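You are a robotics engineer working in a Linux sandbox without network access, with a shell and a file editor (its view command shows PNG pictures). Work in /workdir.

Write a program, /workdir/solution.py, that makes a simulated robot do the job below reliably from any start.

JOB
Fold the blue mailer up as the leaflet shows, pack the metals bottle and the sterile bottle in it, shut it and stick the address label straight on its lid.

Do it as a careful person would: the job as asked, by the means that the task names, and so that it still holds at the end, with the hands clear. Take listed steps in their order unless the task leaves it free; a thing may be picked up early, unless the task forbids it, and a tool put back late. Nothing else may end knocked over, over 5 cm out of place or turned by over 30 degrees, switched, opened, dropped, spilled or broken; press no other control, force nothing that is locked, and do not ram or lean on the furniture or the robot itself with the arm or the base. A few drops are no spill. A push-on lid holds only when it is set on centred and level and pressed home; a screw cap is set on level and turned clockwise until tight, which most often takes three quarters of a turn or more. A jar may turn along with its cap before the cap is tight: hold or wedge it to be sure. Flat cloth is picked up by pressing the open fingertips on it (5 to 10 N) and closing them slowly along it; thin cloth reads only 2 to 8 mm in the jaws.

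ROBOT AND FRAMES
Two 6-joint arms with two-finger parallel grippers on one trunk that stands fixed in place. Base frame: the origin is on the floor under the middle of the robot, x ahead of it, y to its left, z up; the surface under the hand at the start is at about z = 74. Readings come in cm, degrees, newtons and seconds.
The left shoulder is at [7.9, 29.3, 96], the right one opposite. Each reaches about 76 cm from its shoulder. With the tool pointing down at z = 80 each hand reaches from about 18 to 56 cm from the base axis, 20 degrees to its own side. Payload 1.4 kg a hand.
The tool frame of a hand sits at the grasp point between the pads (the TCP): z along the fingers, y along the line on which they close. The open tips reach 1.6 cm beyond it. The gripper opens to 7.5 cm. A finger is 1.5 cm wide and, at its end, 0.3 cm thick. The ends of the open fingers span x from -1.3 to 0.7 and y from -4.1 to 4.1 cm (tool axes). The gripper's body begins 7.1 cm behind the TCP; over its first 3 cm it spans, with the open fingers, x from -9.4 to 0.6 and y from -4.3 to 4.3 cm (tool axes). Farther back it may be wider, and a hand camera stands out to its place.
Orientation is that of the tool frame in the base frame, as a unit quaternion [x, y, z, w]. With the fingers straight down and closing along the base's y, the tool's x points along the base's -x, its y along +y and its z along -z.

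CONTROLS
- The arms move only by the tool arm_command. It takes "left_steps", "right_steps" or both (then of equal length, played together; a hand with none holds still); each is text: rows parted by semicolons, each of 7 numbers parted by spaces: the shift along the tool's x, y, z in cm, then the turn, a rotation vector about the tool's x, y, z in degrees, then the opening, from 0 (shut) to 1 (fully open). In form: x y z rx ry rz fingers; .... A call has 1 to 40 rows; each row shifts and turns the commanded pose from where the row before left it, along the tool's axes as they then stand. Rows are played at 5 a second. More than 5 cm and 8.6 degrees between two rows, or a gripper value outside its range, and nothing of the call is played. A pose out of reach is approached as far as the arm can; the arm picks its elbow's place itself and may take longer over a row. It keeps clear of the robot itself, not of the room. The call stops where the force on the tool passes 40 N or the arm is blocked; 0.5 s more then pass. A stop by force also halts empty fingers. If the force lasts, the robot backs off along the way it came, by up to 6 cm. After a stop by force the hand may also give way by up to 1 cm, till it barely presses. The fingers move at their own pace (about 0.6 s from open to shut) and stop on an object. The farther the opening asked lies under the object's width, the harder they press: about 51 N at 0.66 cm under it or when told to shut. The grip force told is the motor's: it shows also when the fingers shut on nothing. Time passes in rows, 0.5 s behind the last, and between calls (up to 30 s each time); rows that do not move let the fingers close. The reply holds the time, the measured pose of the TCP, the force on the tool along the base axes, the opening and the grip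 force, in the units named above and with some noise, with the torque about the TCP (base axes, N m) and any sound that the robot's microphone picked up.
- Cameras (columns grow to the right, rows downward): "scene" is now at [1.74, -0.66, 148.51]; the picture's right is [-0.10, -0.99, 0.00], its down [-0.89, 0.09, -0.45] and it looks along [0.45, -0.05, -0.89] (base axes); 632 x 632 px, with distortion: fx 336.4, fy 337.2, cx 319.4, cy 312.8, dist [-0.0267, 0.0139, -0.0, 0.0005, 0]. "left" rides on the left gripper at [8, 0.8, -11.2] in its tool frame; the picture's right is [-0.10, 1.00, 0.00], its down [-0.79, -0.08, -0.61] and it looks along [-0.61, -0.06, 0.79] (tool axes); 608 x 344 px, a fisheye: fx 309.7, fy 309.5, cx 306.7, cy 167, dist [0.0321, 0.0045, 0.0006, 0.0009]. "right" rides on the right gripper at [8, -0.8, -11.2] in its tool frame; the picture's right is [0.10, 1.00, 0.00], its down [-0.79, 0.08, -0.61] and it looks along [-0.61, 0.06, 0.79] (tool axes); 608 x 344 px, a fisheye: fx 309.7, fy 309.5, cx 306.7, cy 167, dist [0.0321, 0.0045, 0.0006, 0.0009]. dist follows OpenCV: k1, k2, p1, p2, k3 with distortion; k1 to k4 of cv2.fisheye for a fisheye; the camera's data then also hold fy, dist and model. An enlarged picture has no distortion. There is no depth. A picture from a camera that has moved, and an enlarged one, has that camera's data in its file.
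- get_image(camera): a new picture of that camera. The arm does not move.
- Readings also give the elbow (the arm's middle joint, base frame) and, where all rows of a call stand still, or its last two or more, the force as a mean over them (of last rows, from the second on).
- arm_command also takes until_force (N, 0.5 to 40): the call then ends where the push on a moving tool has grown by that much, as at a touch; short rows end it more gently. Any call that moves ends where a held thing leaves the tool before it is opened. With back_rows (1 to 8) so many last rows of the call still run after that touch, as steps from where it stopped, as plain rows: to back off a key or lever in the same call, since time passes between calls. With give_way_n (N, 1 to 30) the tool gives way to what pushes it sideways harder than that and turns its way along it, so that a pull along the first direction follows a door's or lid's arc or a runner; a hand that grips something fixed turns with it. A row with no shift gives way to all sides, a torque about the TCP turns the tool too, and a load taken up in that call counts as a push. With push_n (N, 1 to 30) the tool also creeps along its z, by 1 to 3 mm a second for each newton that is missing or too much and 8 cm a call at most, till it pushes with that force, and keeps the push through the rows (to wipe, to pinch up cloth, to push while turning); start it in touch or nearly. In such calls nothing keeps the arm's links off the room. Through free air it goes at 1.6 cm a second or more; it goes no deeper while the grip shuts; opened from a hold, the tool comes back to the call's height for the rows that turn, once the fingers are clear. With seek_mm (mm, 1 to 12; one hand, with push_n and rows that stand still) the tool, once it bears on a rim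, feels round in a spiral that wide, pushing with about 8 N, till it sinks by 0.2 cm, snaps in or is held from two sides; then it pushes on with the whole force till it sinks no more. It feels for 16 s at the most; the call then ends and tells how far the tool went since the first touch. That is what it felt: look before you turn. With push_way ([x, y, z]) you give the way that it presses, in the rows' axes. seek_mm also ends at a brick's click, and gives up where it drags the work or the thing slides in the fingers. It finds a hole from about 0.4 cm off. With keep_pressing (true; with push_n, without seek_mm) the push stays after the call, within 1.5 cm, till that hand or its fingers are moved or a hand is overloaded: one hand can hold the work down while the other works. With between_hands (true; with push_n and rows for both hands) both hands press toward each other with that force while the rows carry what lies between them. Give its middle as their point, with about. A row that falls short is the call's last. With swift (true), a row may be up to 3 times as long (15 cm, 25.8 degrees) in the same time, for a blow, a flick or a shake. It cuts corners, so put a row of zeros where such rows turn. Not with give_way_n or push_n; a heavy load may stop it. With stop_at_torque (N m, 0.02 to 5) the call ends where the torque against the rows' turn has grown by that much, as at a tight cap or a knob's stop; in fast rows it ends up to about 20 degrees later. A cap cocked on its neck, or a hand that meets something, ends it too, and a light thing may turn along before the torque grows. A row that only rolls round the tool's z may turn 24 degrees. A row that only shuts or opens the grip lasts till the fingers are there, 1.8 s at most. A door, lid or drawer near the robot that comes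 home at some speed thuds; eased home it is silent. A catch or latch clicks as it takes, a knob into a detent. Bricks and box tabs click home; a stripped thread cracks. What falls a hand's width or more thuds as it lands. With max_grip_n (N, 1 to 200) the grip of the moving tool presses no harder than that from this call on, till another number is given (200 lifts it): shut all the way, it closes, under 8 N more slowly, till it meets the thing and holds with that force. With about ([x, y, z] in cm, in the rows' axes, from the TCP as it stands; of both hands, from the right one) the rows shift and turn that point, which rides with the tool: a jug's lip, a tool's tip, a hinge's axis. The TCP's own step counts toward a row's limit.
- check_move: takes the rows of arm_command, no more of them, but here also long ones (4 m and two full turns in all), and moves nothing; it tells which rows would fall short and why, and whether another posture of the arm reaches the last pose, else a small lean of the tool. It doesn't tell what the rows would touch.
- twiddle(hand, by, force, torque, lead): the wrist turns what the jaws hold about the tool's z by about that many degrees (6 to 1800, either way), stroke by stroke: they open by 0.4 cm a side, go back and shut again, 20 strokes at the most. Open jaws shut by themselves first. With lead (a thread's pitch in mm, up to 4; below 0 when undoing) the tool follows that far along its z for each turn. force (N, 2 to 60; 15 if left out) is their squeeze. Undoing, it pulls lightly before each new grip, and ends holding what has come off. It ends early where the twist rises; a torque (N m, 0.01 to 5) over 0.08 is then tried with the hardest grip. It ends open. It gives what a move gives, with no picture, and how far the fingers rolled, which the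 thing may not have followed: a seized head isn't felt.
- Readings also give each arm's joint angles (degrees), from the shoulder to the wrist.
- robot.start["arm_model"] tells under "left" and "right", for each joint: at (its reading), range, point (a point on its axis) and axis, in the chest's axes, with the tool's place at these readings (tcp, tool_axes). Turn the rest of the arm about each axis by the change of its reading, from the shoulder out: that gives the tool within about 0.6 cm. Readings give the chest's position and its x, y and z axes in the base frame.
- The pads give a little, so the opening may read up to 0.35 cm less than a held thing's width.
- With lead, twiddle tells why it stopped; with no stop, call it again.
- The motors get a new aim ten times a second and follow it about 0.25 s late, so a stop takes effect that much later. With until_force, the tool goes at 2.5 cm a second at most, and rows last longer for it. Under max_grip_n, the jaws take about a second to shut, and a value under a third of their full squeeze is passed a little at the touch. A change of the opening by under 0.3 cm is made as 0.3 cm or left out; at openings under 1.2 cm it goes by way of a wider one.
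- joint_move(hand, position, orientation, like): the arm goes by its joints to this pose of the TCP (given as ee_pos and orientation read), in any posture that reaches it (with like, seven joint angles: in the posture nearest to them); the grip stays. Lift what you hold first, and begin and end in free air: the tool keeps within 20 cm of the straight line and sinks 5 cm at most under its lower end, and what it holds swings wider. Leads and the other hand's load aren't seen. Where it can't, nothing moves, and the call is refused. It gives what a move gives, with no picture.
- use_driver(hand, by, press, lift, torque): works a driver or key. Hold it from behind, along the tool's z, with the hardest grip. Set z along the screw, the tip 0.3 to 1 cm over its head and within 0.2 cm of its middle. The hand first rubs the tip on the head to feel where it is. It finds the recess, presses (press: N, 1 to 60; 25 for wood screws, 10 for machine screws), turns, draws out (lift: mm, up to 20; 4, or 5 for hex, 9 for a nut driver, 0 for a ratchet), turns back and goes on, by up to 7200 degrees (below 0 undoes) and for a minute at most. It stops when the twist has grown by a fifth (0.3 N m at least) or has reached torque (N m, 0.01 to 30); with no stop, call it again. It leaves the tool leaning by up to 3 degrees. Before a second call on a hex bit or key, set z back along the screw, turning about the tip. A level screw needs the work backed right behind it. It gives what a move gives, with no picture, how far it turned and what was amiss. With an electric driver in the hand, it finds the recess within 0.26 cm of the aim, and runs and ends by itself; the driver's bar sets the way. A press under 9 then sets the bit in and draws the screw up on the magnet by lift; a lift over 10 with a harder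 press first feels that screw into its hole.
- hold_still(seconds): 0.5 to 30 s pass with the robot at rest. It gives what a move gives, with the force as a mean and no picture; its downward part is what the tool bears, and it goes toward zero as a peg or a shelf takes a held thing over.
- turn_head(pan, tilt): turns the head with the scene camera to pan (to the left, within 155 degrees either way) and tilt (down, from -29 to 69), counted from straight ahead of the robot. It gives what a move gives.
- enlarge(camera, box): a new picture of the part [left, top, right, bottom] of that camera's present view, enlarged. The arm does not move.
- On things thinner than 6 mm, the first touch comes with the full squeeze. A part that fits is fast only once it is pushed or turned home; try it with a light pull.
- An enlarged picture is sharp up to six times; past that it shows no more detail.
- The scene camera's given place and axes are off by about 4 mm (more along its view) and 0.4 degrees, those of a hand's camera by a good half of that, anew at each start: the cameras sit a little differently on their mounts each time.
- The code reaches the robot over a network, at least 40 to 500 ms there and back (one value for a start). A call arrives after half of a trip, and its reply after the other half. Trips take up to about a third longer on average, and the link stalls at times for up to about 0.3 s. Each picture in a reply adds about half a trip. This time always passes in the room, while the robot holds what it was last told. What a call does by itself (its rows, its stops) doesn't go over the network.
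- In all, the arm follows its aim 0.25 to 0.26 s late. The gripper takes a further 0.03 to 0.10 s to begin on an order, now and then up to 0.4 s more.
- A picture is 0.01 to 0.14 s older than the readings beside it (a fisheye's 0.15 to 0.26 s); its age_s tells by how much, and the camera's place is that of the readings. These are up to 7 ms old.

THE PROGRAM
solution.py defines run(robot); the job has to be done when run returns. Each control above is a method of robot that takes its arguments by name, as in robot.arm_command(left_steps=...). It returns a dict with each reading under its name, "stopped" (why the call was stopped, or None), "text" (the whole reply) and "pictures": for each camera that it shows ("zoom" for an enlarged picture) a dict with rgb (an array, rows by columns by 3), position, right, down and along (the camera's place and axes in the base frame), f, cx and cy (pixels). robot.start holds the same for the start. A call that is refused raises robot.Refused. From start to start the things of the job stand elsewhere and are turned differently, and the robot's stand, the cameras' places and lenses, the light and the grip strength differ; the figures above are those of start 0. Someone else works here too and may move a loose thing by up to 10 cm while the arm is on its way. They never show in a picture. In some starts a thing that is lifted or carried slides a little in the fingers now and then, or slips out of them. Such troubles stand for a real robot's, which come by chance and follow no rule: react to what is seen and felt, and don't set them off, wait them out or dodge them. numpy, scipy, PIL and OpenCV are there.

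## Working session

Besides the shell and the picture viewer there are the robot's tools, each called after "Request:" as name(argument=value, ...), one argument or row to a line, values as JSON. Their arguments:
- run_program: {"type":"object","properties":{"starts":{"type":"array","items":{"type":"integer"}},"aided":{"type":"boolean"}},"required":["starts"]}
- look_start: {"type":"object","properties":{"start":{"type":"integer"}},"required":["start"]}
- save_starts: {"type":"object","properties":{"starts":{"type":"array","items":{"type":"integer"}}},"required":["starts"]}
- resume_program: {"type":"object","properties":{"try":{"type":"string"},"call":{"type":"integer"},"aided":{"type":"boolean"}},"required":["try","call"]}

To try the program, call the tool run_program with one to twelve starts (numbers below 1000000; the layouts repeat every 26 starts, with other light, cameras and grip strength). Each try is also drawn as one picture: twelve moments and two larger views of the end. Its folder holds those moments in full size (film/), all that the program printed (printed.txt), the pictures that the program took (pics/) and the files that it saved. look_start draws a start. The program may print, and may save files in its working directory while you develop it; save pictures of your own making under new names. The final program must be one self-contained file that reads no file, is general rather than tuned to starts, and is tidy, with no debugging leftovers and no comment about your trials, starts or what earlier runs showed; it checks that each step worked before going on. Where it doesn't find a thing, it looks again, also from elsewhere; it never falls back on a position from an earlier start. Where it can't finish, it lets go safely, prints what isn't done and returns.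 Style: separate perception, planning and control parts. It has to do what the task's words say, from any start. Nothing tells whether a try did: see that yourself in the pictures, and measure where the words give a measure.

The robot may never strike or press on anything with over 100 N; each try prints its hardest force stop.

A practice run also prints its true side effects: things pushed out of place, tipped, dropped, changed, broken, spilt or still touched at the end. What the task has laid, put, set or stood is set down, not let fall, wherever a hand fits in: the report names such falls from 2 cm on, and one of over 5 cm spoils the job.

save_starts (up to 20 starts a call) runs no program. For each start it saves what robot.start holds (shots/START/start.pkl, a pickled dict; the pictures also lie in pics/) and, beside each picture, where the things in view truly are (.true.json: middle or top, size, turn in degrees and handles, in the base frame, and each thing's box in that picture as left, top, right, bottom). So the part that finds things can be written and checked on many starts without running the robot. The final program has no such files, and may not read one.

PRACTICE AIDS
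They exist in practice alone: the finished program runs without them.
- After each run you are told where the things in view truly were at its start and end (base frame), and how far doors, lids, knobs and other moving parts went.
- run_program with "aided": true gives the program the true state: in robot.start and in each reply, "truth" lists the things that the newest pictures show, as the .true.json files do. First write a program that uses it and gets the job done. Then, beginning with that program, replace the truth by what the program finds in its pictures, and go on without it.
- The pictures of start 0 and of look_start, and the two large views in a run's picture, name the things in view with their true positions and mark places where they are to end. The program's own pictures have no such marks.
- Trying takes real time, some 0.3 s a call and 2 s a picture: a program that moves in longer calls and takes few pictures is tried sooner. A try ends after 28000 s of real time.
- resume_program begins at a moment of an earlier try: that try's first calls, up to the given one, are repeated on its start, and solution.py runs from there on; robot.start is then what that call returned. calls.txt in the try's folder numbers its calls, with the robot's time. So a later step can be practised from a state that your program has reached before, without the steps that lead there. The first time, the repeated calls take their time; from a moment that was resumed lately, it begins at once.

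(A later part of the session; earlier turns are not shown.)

```bash
cd /workdir && ls && wc -l p/*.py dev.py && cat p/10_geometry.py
```

```text
D.pkl
__pycache__
b.sh
cal.txt
calres.pkl
chk.py
dev.py
exp
geo.py
lay.py
mont.py
near.py
off.py
p
pics
rect.py
runs
self.pkl
sheet.py
shots
solution.py
src
start0
t1.py
t10.py
t11.py
t12.py
t13.py
t14.py
t15.py
t16.py
t2.py
t3.py
t4.py
t5.py
t6.py
t7.py
t8.py
t9.py
v
  350 p/10_geometry.py
  315 p/20_perception.py
  349 p/30_planning.py
  235 p/40_control.py
  184 p/50_job.py
   92 dev.py
 1525 total
"""Folds a roll-end mailer, packs two bottles in it, shuts it and labels it.

The file has five parts: geometry and models, perception, planning, control, and the job itself.
Lengths are in cm, angles in degrees and forces in N. Places on the mailer are (u, v, w): u runs along the
base to its right end, v from the front wall to the lid, and w upward.
"""
import functools
import itertools

import cv2
import numpy as np
from scipy.ndimage import map_coordinates
from scipy.optimize import least_squares
from scipy.spatial.distance import cdist
from scipy.spatial.transform import Rotation

# ======================================================================================================
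# Geometry and models
# ======================================================================================================

X, Y, Z = np.eye(3)
TABLE = 74.0
HANDS = ('left', 'right')
SIDE = {'left': -1, 'right': 1}
OTHER = {'left': 'right', 'right': 'left'}
TIP = 1.6
JAW = 7.5


class Trouble(Exception):
    """A step did not work."""


def unit(v):
    v = np.asarray(v, float)
    return v / np.linalg.norm(v)


def sin(degrees):
    return np.sin(np.radians(degrees))


def cos(degrees):
    return np.cos(np.radians(degrees))


def wrap(degrees, period=360.0):
    return (degrees + period / 2) % period - period / 2


def rot(axis, degrees):
    x, y, z = unit(axis)
    k = np.array([[0, -z, y], [z, 0, -x], [-y, x, 0]])
    return np.eye(3) + sin(degrees) * k + (1 - cos(degrees)) * k @ k


def turn_of(rotvec):
    return Rotation.from_rotvec(np.radians(rotvec)).as_matrix()


def rotvec_of(matrix):
    return np.degrees(Rotation.from_matrix(matrix).as_rotvec())


def angle_about(axis, a, b):
    """The signed angle that turns a to b, seen along the axis."""
    return np.degrees(np.arctan2(axis @ np.cross(a, b), a @ b - (a @ axis) * (b @ axis)))


def attitude(hand, inward=0.0, forward=0.0, roll=0.0):
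    """Tool axes in (u, v, w), mirrored for the two hands.

    With all angles zero the fingers point down, the jaws close along u and the camera faces the robot. Roll
    turns the camera to the hand's outer side; then the fingers swing toward the middle and toward the lid.
    """
    side = SIDE[hand]
    down = np.column_stack([-Y, -X, -Z])
    return rot(X, forward) @ rot(Y, side * inward) @ rot(Z, side * roll) @ down


def _mirrored(half):
    return half + [(-u, v) for u, v in half[::-1]]


def _panel_table():
    """Name -> (parent, a point of the crease, the flat direction away from the crease, outline)."""
    notch = [(-1.1, -10.3), (-.75, -9.5), (0, -9.2), (.75, -9.5), (1.1, -10.3)]
    tuck = [(8.35, 20.64), (8.35, 22.9), (8.15, 23.8), (7.7, 24.5), (7.0, 24.95), (6.1, 25.1)]
    table = {
        'base': (None, (0, 0), (0, 0), _mirrored([(9.58, -5.3), (9.58, 5.3)])),
        'front': ('base', (0, -5.3), (0, -1), notch + _mirrored([(9.4, -10.3), (9.4, -5.3)])),
        'back': ('base', (0, 5.3), (0, 1), _mirrored([(9.4, 5.3), (9.4, 10.3)])),
        'lid': ('back', (0, 10.3), (0, 1), _mirrored([(8.78, 10.3), (8.78, 20.64)])),
        'tuck': ('lid', (0, 20.64), (0, 1), _mirrored(tuck)),
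    }
    ear = [(9.35, 5.45), (13.9, 5.45), (14.3, 5.9), (14.3, 8.6), (11.8, 10.05), (9.35, 10.15)]
    wing = [(8.76, 10.4), (10, 10.85), (11.5, 12.4), (12.95, 14.9), (12.95, 18.7), (8.76, 20.2)]
    for hand, s in SIDE.items():
        parts = {
            'front ear': ('front', 9.35, [(u, -v) for u, v in ear]),
            'back ear': ('back', 9.35, ear),
            'outer': ('base', 9.58, [(9.58, -5.4), (14.58, -5.4), (14.58, 5.4), (9.58, 5.4)]),
            'top': (hand + ' outer', 14.58, [(14.58, -5.1), (15.06, -5.1), (15.06, 5.1), (14.58, 5.1)]),
            'inner': (hand + ' top', 15.06, [(15.06, -5.1), (19.97, -4.8), (19.97, 4.8), (15.06, 5.1)]),
            'wing': ('lid', 8.76, wing),
        }
        for name, (parent, crease, outline) in parts.items():
            table[hand + ' ' + name] = (parent, (s * crease, 0), (s, 0), [(s * u, v) for u, v in outline])
    return table


def _scatter(outline, step=1.0):
    """Points all over a flat outline."""
    corners = np.array(outline, np.float32)
    inside = [point for point in itertools.product(*map(np.arange, corners.min(0) + step / 2, corners.max(0), (step, step)))
              if cv2.pointPolygonTest(corners, tuple(map(float, point)), False) > 0]
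    rim = [np.linspace(a, b, int(np.linalg.norm(b - a) / step) + 2) for a, b in zip(corners, np.roll(corners, -1, 0))]
    return np.vstack(rim + inside)


def _flat_picture():
    picture = np.full((800, 900), -1, np.int16)
    for number, panel in enumerate(PANELS.values()):
        cv2.fillPoly(picture, [np.round((np.array(panel[3]) + (22, 12)) * 20).astype(np.int32)], number)
    return picture


def panel_at(flat_points):
    """The number of the panel at each point (u, v) of the flat blank; -1 where there is no card."""
    column, row = np.clip(np.round((flat_points + (22, 12)) * 20), 0, (899, 799)).astype(int).T
    return FLAT_PICTURE[row, column]


def lineage(name):
    """A panel and those by which it hangs on the base."""
    return [] if name is None else [name] + lineage(PANELS[name][0])


PANELS = _panel_table()
FLAT_PICTURE = _flat_picture()
SCATTER = {name: _scatter(panel[3]) for name, panel in PANELS.items()}
CARD = 0.16


class Mailer:
    """The place and heading of the mailer's base, and the angle of each crease (0 is flat)."""

    def __init__(self, x, y, yaw, angles=None):
        self.origin = np.array([x, y, TABLE])
        self.yaw = yaw
        self.axes = rot(Z, yaw)
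        self.angles = dict.fromkeys(PANELS, 0.0) | (angles or {})
        self._frames = {}

    def folded(self, angles):
        return Mailer(*self.origin[:2], self.yaw, self.angles | angles)

    def moved(self, x, y, yaw):
        return Mailer(x, y, yaw, self.angles)

    def world(self, place):
        return self.origin + np.asarray(place, float) @ self.axes.T

    def local(self, point):
        return (np.asarray(point, float) - self.origin) @ self.axes

    def aim(self, place, axes, gap=None, push=(0, 0, 0)):
        return Aim(self.world(place), self.axes @ axes, gap, self.axes @ np.asarray(push, float))

    def frame(self, name):
        """Rotation and shift that take flat (u, v, 0) points of a panel's middle plane to folded (u, v, w)."""
        parent, crease, away, _ = PANELS[name]
        if parent is None:
            return np.eye(3), Z * CARD / 2
        if name not in self._frames:
            turn, shift = self.frame(parent)
            fold = rot((away[1], -away[0], 0), self.angles[name])
            pivot = np.array([*crease, 0.0])
            self._frames[name] = turn @ fold, shift + turn @ (pivot - fold @ pivot)
        return self._frames[name]

    def on(self, name, u, v, inside=0.0):
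        """Where the flat point (u, v) of a panel is, as (u, v, w); inside shifts it along the inner normal."""
        turn, shift = self.frame(name)
        return turn @ np.array([u, v, inside]) + shift

    def normal(self, name):
        return self.frame(name)[0][:, 2]

    def placed(self, name, flat_points):
        """Where flat points of a panel are in the base frame."""
        turn, shift = self.frame(name)
        return self.world(np.asarray(flat_points) @ turn[:, :2].T + shift)

    def outline(self, name):
        return self.placed(name, PANELS[name][3])

    def first_hit(self, eye, points):
        """At which part of its length each ray from the eye to a point first meets card."""
        eye, rays = self.local(eye), (points - eye) @ self.axes
        first = np.full(len(points), np.inf)
        for number, name in enumerate(PANELS):
            turn, shift = self.frame(name)
            start, ways = (eye - shift) @ turn, rays @ turn
            parts = -start[2] / (ways[:, 2] + 1e-12)
            hit = (panel_at(start[:2] + parts[:, None] * ways[:, :2]) == number) & (parts > 0)
            first = np.where(hit, np.minimum(first, parts), first)
        return first

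    def cloud(self):
        return np.vstack([self.placed(name, points) for name, points in SCATTER.items()])


class Chain:
    """Kinematics of one arm, from the arm model that the robot gives."""

    USED = [0, 1, 3, 4, 5, 6]

    def __init__(self, start, hand):
        model = start['arm_model'][hand]
        chest, origin = np.array(start['chest axes']).T, np.array(start['chest position'])
        self.q0 = np.array(model['at'])[self.USED]
        self.limits = np.array(model['range'])[self.USED]
        self.points = np.array(model['point'])[self.USED] @ chest.T + origin
        self.axes = np.array([unit(chest @ axis) for axis in np.array(model['axis'])[self.USED]])
        self.p0 = chest @ np.array(model['tcp']) + origin
        self.r0 = Rotation.from_matrix(chest @ np.array(model['tool_axes']).T).as_matrix()
        self.skew = np.array([np.cross(np.eye(3), axis) for axis in self.axes])
        self.skew2 = self.skew @ self.skew
        wrist = self.points[5] + self.axes[5] * ((self.points[4] - self.points[5]) @ self.axes[5])
        self.wrist = self.r0.T @ (wrist - self.p0)

    def links(self, q):
        """The TCP, the tool's axes, and a point and the axis of each joint."""
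        a = np.radians(q - self.q0)[:, None, None]
        turns = np.eye(3) + np.sin(a) * self.skew + (1 - np.cos(a)) * self.skew2
        r, t, points, axes = np.eye(3), np.zeros(3), np.empty((6, 3)), np.empty((6, 3))
        for i in range(6):
            points[i], axes[i] = r @ self.points[i] + t, r @ self.axes[i]
            r = r @ turns[i]
            t = points[i] - r @ self.points[i]
        return r @ self.p0 + t, r @ self.r0, points, axes

    def pose(self, q):
        return self.links(q)[:2]

    def jacobian(self, q):
        p, r, points, axes = self.links(q)
        return p, r, np.vstack([np.cross(axes, p - points).T, axes.T])

    def closed_form(self, p, r):
        """Elbow-up joint angles for a pose, and how many degrees they keep from the nearest limit."""
        pts, ax = self.points, self.axes
        wrist0 = self.p0 + self.r0 @ self.wrist
        wrist = p + r @ self.wrist
        d = np.zeros(6)
        d[0] = angle_about(ax[0], wrist0 - pts[0], wrist - pts[0])
        back = rot(ax[0], -d[0])
        wrist, r = pts[0] + back @ (wrist - pts[0]), back @ r
        link0, link = wrist0 - pts[3], unit(r[:, 2] - ax[1] * (r[:, 2] @ ax[1]))
        pitch = angle_about(ax[1], link0, link)
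        reach = wrist - link * np.linalg.norm(link0) - pts[1]
        upper, fore = pts[2] - pts[1], pts[3] - pts[2]
        a, b = np.linalg.norm(upper), np.linalg.norm(fore)
        bend = (reach @ reach - a * a - b * b) / (2 * a * b)
        bend0 = angle_about(ax[1], upper, fore)
        elbow = np.copysign(np.degrees(np.arccos(np.clip(bend, -1, 1))), bend0) - bend0
        d[1] = angle_about(ax[1], upper + rot(ax[1], elbow) @ fore, reach)
        d[2] = elbow * np.sign(ax[2] @ ax[1])
        d[3] = wrap(pitch - d[1] - elbow) * np.sign(ax[3] @ ax[1])
        r = rot(ax[1], -pitch) @ r
        d[4] = angle_about(ax[4], self.r0[:, 2], r[:, 2])
        d[5] = angle_about(ax[5], self.r0[:, 0], rot(ax[4], -d[4]) @ r[:, 0])
        middle = self.limits.mean(1)
        q = middle + wrap(self.q0 + d - middle)
        spare = np.minimum(q - self.limits[:, 0], self.limits[:, 1] - q).min()
        return q, min(spare, (0.95 - bend) * 100)

    def load(self, q):
        """Roughly the torque (N m) that the arm's weight puts on each joint."""
        p, r, points, axes = self.links(q)
        masses = [(1, 1.4, points[1:3].mean(0)), (2, 1.0, points[2:4].mean(0)), (3, .45, points[4]),
                  (4, .4, points[5]), (5, .7, p + r @ np.array([-4, 0, -9.0]))]
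        torque = np.zeros(6)
        for joint, mass, centre in masses:
            arms = (centre - points[:joint + 1]) / 100
            torque[:joint + 1] += 9.81 * mass * (arms[:, 0] * axes[:joint + 1, 1] - arms[:, 1] * axes[:joint + 1, 0])
        return torque

    def solve(self, p, r, q):
        """Joint angles near q for a pose, and the distance that is left."""
        weight = np.array([1, 1, 1, 15, 15, 15.0])
        for _ in range(30):
            at, axes, jac = self.jacobian(q)
            error = np.r_[p - at, np.radians(rotvec_of(r @ axes.T))] * weight
            if np.abs(error).max() < 2e-3:
                break
            jac = jac * weight[:, None]
            step = np.degrees(np.linalg.solve(jac.T @ jac + 0.05 * np.eye(6), jac.T @ error))
            q = np.clip(q + step * min(1, 25 / np.abs(step).max()), *self.limits.T)
        return q, np.linalg.norm(error)


class Errors:
    """How an arm's true joint angles and camera mount differ from what is read.

    The 27 values are, for each joint, an offset, a give under load and half the backlash; then a shift and a
    turn of the camera on its mount; and last a shift of the whole arm.
    """

    USUAL = np.r_[np.zeros(6), 0, .13, .2, .5, .8, 0, -.15, -.08, -.03, -.05, -.03, -.08, np.zeros(9)]
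    USUAL_LOAD = np.array([0, 11, 5.4, .5, 0, 0])
    SPREAD = np.r_[.7, .8, 1.2, 3, 2, 2.5, 1e-3, .015, .025, .15, .15, 1e-3, [.03] * 6, [.2] * 3, [.25] * 3, 1.5, 1.5, .8]

    def __init__(self, values=USUAL):
        self.values = np.array(values, float)
        self.offset, self.give, self.backlash, mount = self.values[:24].reshape(4, 6)
        self.shift, self.turn, self.base = mount[:3], turn_of(mount[3:]), self.values[24:]

    def slack(self, load, sense):
        return self.offset + self.give * (load - self.USUAL_LOAD) + self.backlash * sense


class Aim:
    """A place for the point midway between the fingertips, with the tool's axes and the jaws' gap.

    The tool is to exert the force push and, about that point, the torque twist (N cm).
    """

    def __init__(self, tip, axes, gap=None, push=(0, 0, 0), twist=(0, 0, 0)):
        self.tip, self.axes, self.gap = np.asarray(tip, float), axes, gap
        self.push, self.twist = np.asarray(push, float), np.asarray(twist, float)

    @property
    def tcp(self):
        return self.tip - TIP * self.axes[:, 2]

    def but(self, shift=(0, 0, 0), gap=None, push=(0, 0, 0)):
        """This aim, shifted, and with no force unless one is given."""
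        return Aim(self.tip + shift, self.axes, self.gap if gap is None else gap, push)

    def with_gap(self, gap):
        return Aim(self.tip, self.axes, gap, self.push, self.twist)

    def toward(self, other, part):
        def mix(name):
            return getattr(self, name) * (1 - part) + getattr(other, name) * part

        axes = self.axes @ turn_of(part * rotvec_of(self.axes.T @ other.axes))
        return Aim(mix('tip'), axes, mix('gap'), mix('push'), mix('twist'))
```

```bash
cd /workdir && cat p/30_planning.py
```

```text
# ======================================================================================================
# Planning
# ======================================================================================================

def standoff(axes, normal):
    """How far the middle of shut fingertips is from a plane that their corner touches."""
    return 0.6 * abs(axes[:, 0] @ normal) + 0.22 * abs(axes[:, 1] @ normal)


def rest_aim(hand):
    """A place beside and above the work where a hand waits."""
    return Mailer(39, 0, -90).aim((SIDE[hand] * 26, -6, 17), attitude(hand, 20, 10, 30))


def park_aim(hand):
    """A place where a hand hides nothing on the table from the head camera."""
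    return Mailer(25, 0, -90).aim((SIDE[hand] * 40, 0, 24), attitude(hand), JAW)


def sighting_aims(mailer, hand):
    """Places over the blank, with attitudes like those of the work, from which the hand camera sees its outline."""
    keys = [(12, -5, 8, 40, 30, 35), (5, -6, 7, 28, 24, 88), (3, -1, 8, 10, 0, 90), (8, 4, 9, 0, -5, 15), (-6, 0, 8, 10, 28, 0),
            (4, 0, 7, 0, 30, -10), (10, 0, 7, 62, 20, 0), (8, 9, 8, 55, -8, 0), (10, 5, 8, 45, 40, -45), (4, 4, 13, 60, 0, -80)]
    return [mailer.aim((SIDE[hand] * u, v, w), attitude(hand, *lean), JAW) for u, v, w, *lean in keys]


def pin_aim(mailer, hand, u, v, gap, lean, heading=0.0):
    """Two fingertips standing on a flat panel; u is counted toward the hand's own side."""
    axes = rot(Z, -SIDE[hand] * heading) @ attitude(hand, lean, 0, 90)
    return mailer.aim((SIDE[hand] * u, v, CARD + standoff(axes, Z)), axes, gap)


def rest_after(angle):
    """The angle to which a crease springs back after it was bent so far."""
    return max(0.0, 0.55 * angle - 3.7)


SHUT_FINGERS = np.array([(x, side * (0.22 + 0.177 * depth), -depth) for depth in np.arange(0, 3.01, 0.05)
                         for x in (0.6, -0.6 - 0.93 * depth) for side in (-1, 1)])


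def behind_panel(state, name, spot, axes):
    """Where shut fingertips are, level with a flat spot of a panel, when the fingers touch it from outside."""
    _, _, away, outline = PANELS[name]
    turn = state.frame(name)[0]
    points = SHUT_FINGERS @ axes.T @ turn
    under = points[:, :2] @ away <= max(0.1, *(np.array(outline) - spot) @ away)
    return state.on(name, *spot, -CARD / 2 - points[under, 2].max())


def sweep(mailer, hand, name, keys, back_to=None):
    """Aims for shut fingers that push a panel round its crease, and aims that let it come back gently.

    Each key holds the panel's angle, the flat place (u, v) that is touched, and the tool's attitude; u is
    counted toward the hand's own side.
    """
    keys = np.array(keys, float)
    _, crease, away, _ = PANELS[name]

    def aim(angle, strain, binding=0.0):
        u, v, *lean = [np.interp(angle, keys[:, 0], column) for column in keys[:, 1:].T]
        state, axes, spot = mailer.folded({name: angle}), attitude(hand, *lean), np.array([SIDE[hand] * u, v])
        place = behind_panel(state, name, spot, axes)
        place[2] = max(place[2], standoff(axes, Z) + 0.35)
        torque = crease_stiffness(name) * max(0, strain) + binding * (name in ('front', 'back'))
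        force = torque / ((spot - crease) @ away)
        return mailer.aim(place, axes, 0, force * state.normal(name))

    first, last = keys[[0, -1], 0]
    rest = max(rest_after(last), mailer.angles[name])
    forth = [aim(a, min(a - mailer.angles[name], a - rest_after(a)), np.interp(a, (126, 148), (0, 18)))
             for a in np.r_[np.arange(first, last - 2, 6), last]]
    back = [aim(a, 0.7 * (a - rest)) for a in np.arange(last - 6, (rest - 8 if back_to is None else back_to), -6)]
    return forth, back


def crease_stiffness(name):
    """N cm for each degree; it goes with the crease's length."""
    _, crease, away, outline = PANELS[name]
    points = np.array(outline)
    on_crease = points[np.abs((points - crease) @ away) < 0.05]
    return 0.013 * np.ptp(on_crease @ (away[1], away[0]))


class Prising:
    """Lifts the edge of a flat flap: one finger stands just behind its crease, the other takes the edge up."""

    def __init__(self, mailer, hand, flap, behind=1.4):
        side = SIDE[hand]
        self.mailer = mailer
        crease, self.outward, self.width, self.upright = {
            'front': ((side * 2.8, -5.3, 0), -Y, 5.0, attitude(hand, 10, 0, 90)),
            'back': ((side * 11.0, 5.3, 0), Y, 4.8, attitude(hand, 0, 0, 90)),
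            'back ear': ((side * 9.35, 7.3, 0), side * X, 4.95, attitude(hand, 0, 20, 0)),
            'wing': ((side * 8.76, 16.6, 0), side * X, 4.19, attitude(hand, 0, 40, 0)),
            'inner': ((side * 14.58, 0.3, 0), side * X, 5.39, attitude(hand, 0, 29, 0)),
        }[flap]
        self.foot = crease - behind * self.outward + Z * (CARD + standoff(self.upright, Z))
        self.span = self.width + behind

    def aim(self, tilt, spread=0.0, height=0.0, press=0.0, gap=None, load=0.5):
        """Spread is the room between the edge and the outer finger; load is that finger's share of the press."""
        lift, span = rot(np.cross(self.outward, Z), tilt), self.span + spread
        aim = self.mailer.aim(self.foot + height * Z + lift @ self.outward * span / 2, lift @ self.upright,
                              span if gap is None else gap, -press * Z)
        aim.twist = np.cross(self.mailer.axes @ lift @ self.outward * span * (load - 0.5), aim.push)
        return aim


HAND_CORNERS = np.array([(x, y, z) for x in (-9.4, 0.6) for y in (-4.5, 4.5) for z in (-8.7, -12)] + [(8, 0, -12.8)])


def room(chain, aim):
    """By how many degrees the arm keeps from its limits at an aim; below zero if it would meet the robot's body."""
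    corners = aim.tip + HAND_CORNERS @ aim.axes.T
    if ((corners[:, 0] < 21) & (corners[:, 2] < 89)).any():
        return -1.0
    return chain.closed_form(aim.tcp, aim.axes)[1]


def within_reach(chain, aim, spare=5.0):
    """The aim, leaned about the fingertips as little as keeps the arm from its limits."""
    pitch = np.cross(aim.tip - chain.points[0], Z)
    for lean in sorted(range(-24, 49, 2), key=abs):
        leaned = Aim(aim.tip, rot(pitch, lean) @ aim.axes, aim.gap, aim.push, aim.twist)
        if room(chain, leaned) >= spare:
            return leaned
    raise Trouble(f'{aim.tip.round()} is out of reach')


def swing(chain, start, end):
    """Aims along a straight line on which the tool turns as it would in a move by the joints."""
    a, b = (chain.closed_form(aim.tcp, aim.axes)[0] for aim in (start, end))
    count = int(max(np.abs(b - a)[3:].max() / 15, np.linalg.norm(end.tip - start.tip) / 3.4)) + 1
    straight = np.abs(b - a)[3:].max() < 50
    between = [start.toward(end, part) if straight else
               Aim(start.tip + part * (end.tip - start.tip), chain.pose(a + part * (b - a))[1], start.toward(end, part).gap)
               for part in np.arange(1, count) / count]
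    return between + [end]


def arm_balls(chain, aim, hand):
    """Balls (x, y, z, radius) that cover the forearm, the wrist, the gripper's motor and its camera."""
    _, _, joints, axes = chain.links(chain.closed_form(aim.tcp, aim.axes)[0])
    camera = np.array([8, -0.8 * SIDE[hand], -12.8])
    on_tool = [(-4.4, 0, -14, 3.6), (-4.4, 0, -16.6, 3.6), (-4.4, 0, -19, 3.6), (*camera, 2.1), (5, 0, -13.9, 1), (2, 0, -15, 1)]
    balls = [(*(aim.tip + aim.axes @ ball[:3]), ball[3]) for ball in np.array(on_tool)]
    wrist = np.array(balls[1][:3])
    out = axes[4] * np.sign(np.cross(axes[4], wrist - joints[3]) @ np.cross(Z, wrist - joints[0]))
    balls += [(*(wrist + out * length), 3.4) for length in (2.7, 5.5)]
    balls += [(*(wrist + part * (joints[3] - wrist)), 3.6) for part in (0.33, 0.67, 1)]
    return np.array(balls + [(*(joints[3] + part * (joints[2] - joints[3])), 4) for part in np.arange(1, 9) / 8])


def gripper_points(aim):
    outline = [(x, y * (4.5 if depth > 8 else aim.gap / 2 + 0.25 * depth), -depth)
               for depth in (0, 3, 6, 8.7, 12) for y in (-1, 1) for x in np.linspace(0.6, max(-9.4, -0.6 - 0.93 * depth), 3)]
    return aim.tip + np.array(outline) @ aim.axes.T


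class Surroundings:
    """What one arm has to keep clear of: the table, the mailer, the other arm and further things."""

    def __init__(self, chain, hand, mailer, other_chain, other_aim, things=()):
        self.chain, self.hand, self.mailer = chain, hand, mailer
        points = np.vstack([mailer.cloud(), gripper_points(other_aim)])
        self.balls = np.vstack([np.c_[points, np.zeros(len(points))], arm_balls(other_chain, other_aim, OTHER[hand]) + (0, 0, 0, 2),
                                *things])

    def clearance(self, aim):
        if room(self.chain, aim) < 0:
            return -5.0
        points, radii = self.balls[:, :3], self.balls[:, 3]
        x, y, z = ((points - aim.tip) @ aim.axes).T
        half_width = np.minimum(4.5, aim.gap / 2 + np.maximum(0.22 - 0.177 * z, -0.41 - 0.387 * z) + 4.5 * (z < -8.7))
        gripper = np.max([x - 0.6, (0.93 * z - 0.6 - x) * 0.73, -9.4 - x, abs(y) - half_width, z, -12 - z], 0)
        balls = arm_balls(self.chain, aim, self.hand)
        return min((gripper - radii).min(), (cdist(balls[:, :3], points) - radii - balls[:, 3:]).min(),
                   (balls[:, 2] - balls[:, 3]).min() - TABLE, gripper_points(aim)[:, 2].min() - TABLE)

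    def route(self, start, end, wanted=2.5):
        """Aims for a short way from start to end that keeps clear; near its ends it only has to gain room."""
        side, chain = SIDE[self.hand], self.chain
        shifts = np.array([(0, 0, 0), (0, 0, 6), (0, -5, 6), (7, 0, 4), (7, -5, 8), (0, -8, 11), (0, 0, 14), (13, -5, 12),
                           (13, 3, 6), (6, -8, 18)]) * (side, 1, 1) @ rot(Z, -90).T
        limits = [(aim.tip, min(wanted, self.clearance(aim)) - 0.3) for aim in (start, end)]

        def lack(aims):
            worst = 0.0
            for aim in aims:
                need = min(wanted, *(least + 0.2 * np.linalg.norm(aim.tip - tip) for tip, least in limits))
                worst = max(worst, need - self.clearance(aim))
            return worst

        def stations(aim):
            found = []
            for shift in [*shifts, -8 * aim.axes[:, 2]]:
                try:
                    station = within_reach(chain, aim.but(shift))
                except Trouble:
                    continue
                found.append((station, lack(swing(chain, aim, station)), np.linalg.norm(shift)))
            return found

        pairs = sorted(itertools.product(stations(start), stations(end)),
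                       key=lambda pair: 30 * max(pair[0][1], pair[1][1]) + pair[0][2] + pair[1][2]
                       + np.linalg.norm(pair[0][0].tip - pair[1][0].tip))
        best = (np.inf, None)
        for (a, lack_a, _), (b, lack_b, _) in pairs:
            if max(lack_a, lack_b) < best[0]:
                middle = swing(chain, a, b)
                worst = max(lack_a, lack_b, lack(middle))
                if worst < best[0]:
                    best = (worst, [a, *middle, end])
                if worst <= 0:
                    break
        return best[1], best[0]


def dragging(aims, press):
    """Aims for two fingertips that press on card and drag it along, with the force that this takes."""
    friction, dragged = 0.3 * press, []
    for before, aim in zip(aims, aims[1:]):
        shift, turn = aim.tip - before.tip, np.radians(rotvec_of(aim.axes @ before.axes.T)) * JAW / 2
        size = max(0.3, np.linalg.norm(np.r_[shift, turn]))
        dragged.append(Aim(aim.tip, aim.axes, aim.gap, friction * shift / size - press * Z, friction * turn / size * JAW / 2))
    return dragged


def straight_path(start, end, turn):
    """Poses of the blank on a straight slide in which it turns about its middle."""
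    middle = np.array([0, 5.0, 0])
    a, b = start.world(middle), end.world(middle)
    count = int(max(np.linalg.norm(b - a) / 2, abs(turn) / 8)) + 1
    path = []
    for part in np.linspace(0, 1, count + 1):
        yaw = start.yaw + part * turn
        path.append(start.moved(*(a + part * (b - a) - rot(Z, yaw) @ middle)[:2], yaw))
    return path


def sliding_stroke(chains, path, edge):
    """The hand and aims with which two fingertips, pressed on the blank, take it farthest along a path."""
    spots = [(0, 5), (0, 0), (0, 10), (-5, 3), (5, 3), (0, -4), (0, 15), (-10, 0), (10, 0), (0, 20), (-15, 0), (15, 0)]
    best = (0, None, None)
    for lean, (u, v), hand, heading in itertools.product((0, 15, 30), spots, HANDS, range(0, 360, 30)):
        axes = rot(Z, heading) @ attitude(hand, 0, lean)
        aims, least, roll = [], 90.0, None
        for pose in path:
            aim = pose.aim((u, v, CARD + standoff(axes, Z)), axes, JAW)
            spare = room(chains[hand], aim)
            if spare < 10 or aim.tip[0] - abs(aim.axes[0, 1]) * JAW / 2 < edge + 1:
                break
            last, roll = roll, chains[hand].closed_form(aim.tcp, aim.axes)[0][5]
            if last is not None and abs(roll - last) > 60:
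                break
            aims.append(aim)
            least = min(least, spare)
        worth = len(aims) + min(least, 25) / 50 - np.hypot(u, v - 5) / 40 - lean / 150
        if len(aims) > 1 and worth > best[0]:
            best = (worth, hand, aims)
        if best[0] > len(path) + 0.3:
            break
    return best[1:]


def across(hand, inward, forward=28.0):
    """Tool axes with the jaws' faces parallel to the side creases, leaning back from the lid."""
    return rot(Y, SIDE[hand] * inward) @ attitude(hand, 0, forward)


def base_pin(mailer, hand):
    """Two fingertips standing on the base between the raised walls."""
    return pin_aim(mailer, hand, 3.3, -0.9, 5.6, 35, -14)


def by_finger(mailer, place, axes, gap, toward, push=(0, 0, 0)):
    """An aim that puts one of the two fingertips, the one that lies farther along toward, at a place."""
    spread = axes[:, 1] * np.sign(axes[:, 1] @ toward)
    return mailer.aim(place - spread * gap / 2, axes, gap, push)


class SideWall:
    """Rolls one side wall over its ears.

    The hand of that side curls the wall up, pinches it double to break its inner crease, and then keeps it upright
    with one finger behind it and one on top. The other hand pinches the inner wall home, and the finger on top
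    presses the tabs into their slots.
    """

    def __init__(self, mailer, hand):
        self.mailer, self.hand, self.side = mailer, hand, SIDE[hand]

    def curl(self):
        side, name, aims = self.side, self.hand + ' inner', []
        keys = np.array([(6, 0, 4.7, 50), (25, 6, 4.5, 50), (50, 22, 4.2, 50), (96, 56, 3.6, 46)])
        for total in np.arange(6, 97, 6):
            outer, reach, inward = [np.interp(total, keys[:, 0], column) for column in keys[:, 1:].T]
            top = max(0, total - outer - 15) * 0.35
            state = self.mailer.folded({self.hand + ' outer': outer, self.hand + ' top': top, name: total - outer - top})
            axes = across(self.hand, inward, 25)
            place = behind_panel(state, name, np.array([side * (15.06 + reach), 0.5]), axes)
            place[2] = max(place[2], standoff(axes, Z) + 0.35)
            aims.append(self.mailer.aim(place, axes, 0, total / 200 * state.normal(name)))
        return aims

    def astride(self, out, v, w, lean, gap, inward=0.0, down=0.0):
        """The own hand's outer fingertip is so far out from the upright wall, and its other one farther in."""
        axes = across(self.hand, lean, np.interp(lean, (0, 68), (28, 22)))
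        return by_finger(self.mailer, (self.side * (9.75 + out), v, w), axes, gap, self.side * X,
                         (-self.side * inward, 0, -down))

    def double(self):
        keys = [(7.85, 0.5, 2.8, 46, 7.5), (4.05, 0, 2.9, 50, 7.5, 1), (1.15, -0.5, 3.1, 52, 6, 1.5), (0, -1, 2.9, 47, 5.1, 2.5),
                (0, -1, 2.8, 34, 4.4, 2.5), (0, -1.5, 2.7, 22, 3.4, 1), (0.2, -1.5, 2.5, 13, 2), (0.4, -1.5, 2.4, 10, 0.85)]
        return [self.astride(*key) for key in keys]

    def mount(self):
        keys = [(0.2, -1.5, 2.5, 13, 2), (0, -1, 2.7, 22, 3.6, 1), (0, 0.5, 2.7, 45, 4.4, 2.5), (0, 1.7, 2.6, 68, 3.6, 3.5),
                (0, 1.7, 1.9, 68, 3.6, 4, 3), (0, 1.7, 1.8, 68, 3.6, 3, 7)]
        return [self.astride(*key) for key in keys]

    def pinch(self):
        """Aims for the other hand, whose inner finger leads the inner wall down."""
        axes = across(OTHER[self.hand], 7)
        keys = [(6, 7, 4.8), (6, 4.9, 4.8), (6.3, 3.7, 4.4), (6.9, 2.9, 3.6), (8, 2.4, 2.1), (9, 2.2, 1.0)]
        return [by_finger(self.mailer, (self.side * u, -2.4, w), axes, gap, -self.side * X) for u, w, gap in keys]


EAR_KEYS = {
    'back ear': [(-38, 13.4, 7.2, 50, 10, 0), (0, 13, 7.2, 50, 5, 0), (35, 13, 7.2, 50, 5, -15),
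                 (70, 13, 7.2, 50, 20, -30), (105, 13, 7.2, 50, 40, -45), (146, 13, 7.2, 42, 50, -60)],
    'front ear': [(-50, 13, -7.4, 20, 25, 50), (0, 13, -7.4, 25, 30, 45), (35, 13, -7.4, 32, 32, 45),
                  (70, 13, -7.4, 40, 30, 35), (105, 13, -7.4, 45, 22, 40), (146, 13, -7.4, 50, 10, 55)],
}


def keys_in_reach(chain, mailer, hand, name, keys):
    """The keys of a sweep, each with the least change of lean that keeps the arm from its limits."""
    changes = sorted(itertools.product((0, -8, 8, -16), range(-10, 31, 5), (0, -15, 15)),
                     key=lambda change: np.linalg.norm(np.multiply(change, (1, 1, 0.6))))
    fitted = []
    for angle, u, v, *lean in keys:
        place = mailer.folded({name: angle}).on(name, SIDE[hand] * u, v)
        change = max(changes, key=lambda c: min(10, room(chain, mailer.aim(place, attitude(hand, *np.add(lean, c))))))
        fitted.append((angle, u, v, *np.add(lean, change)))
    return fitted
```

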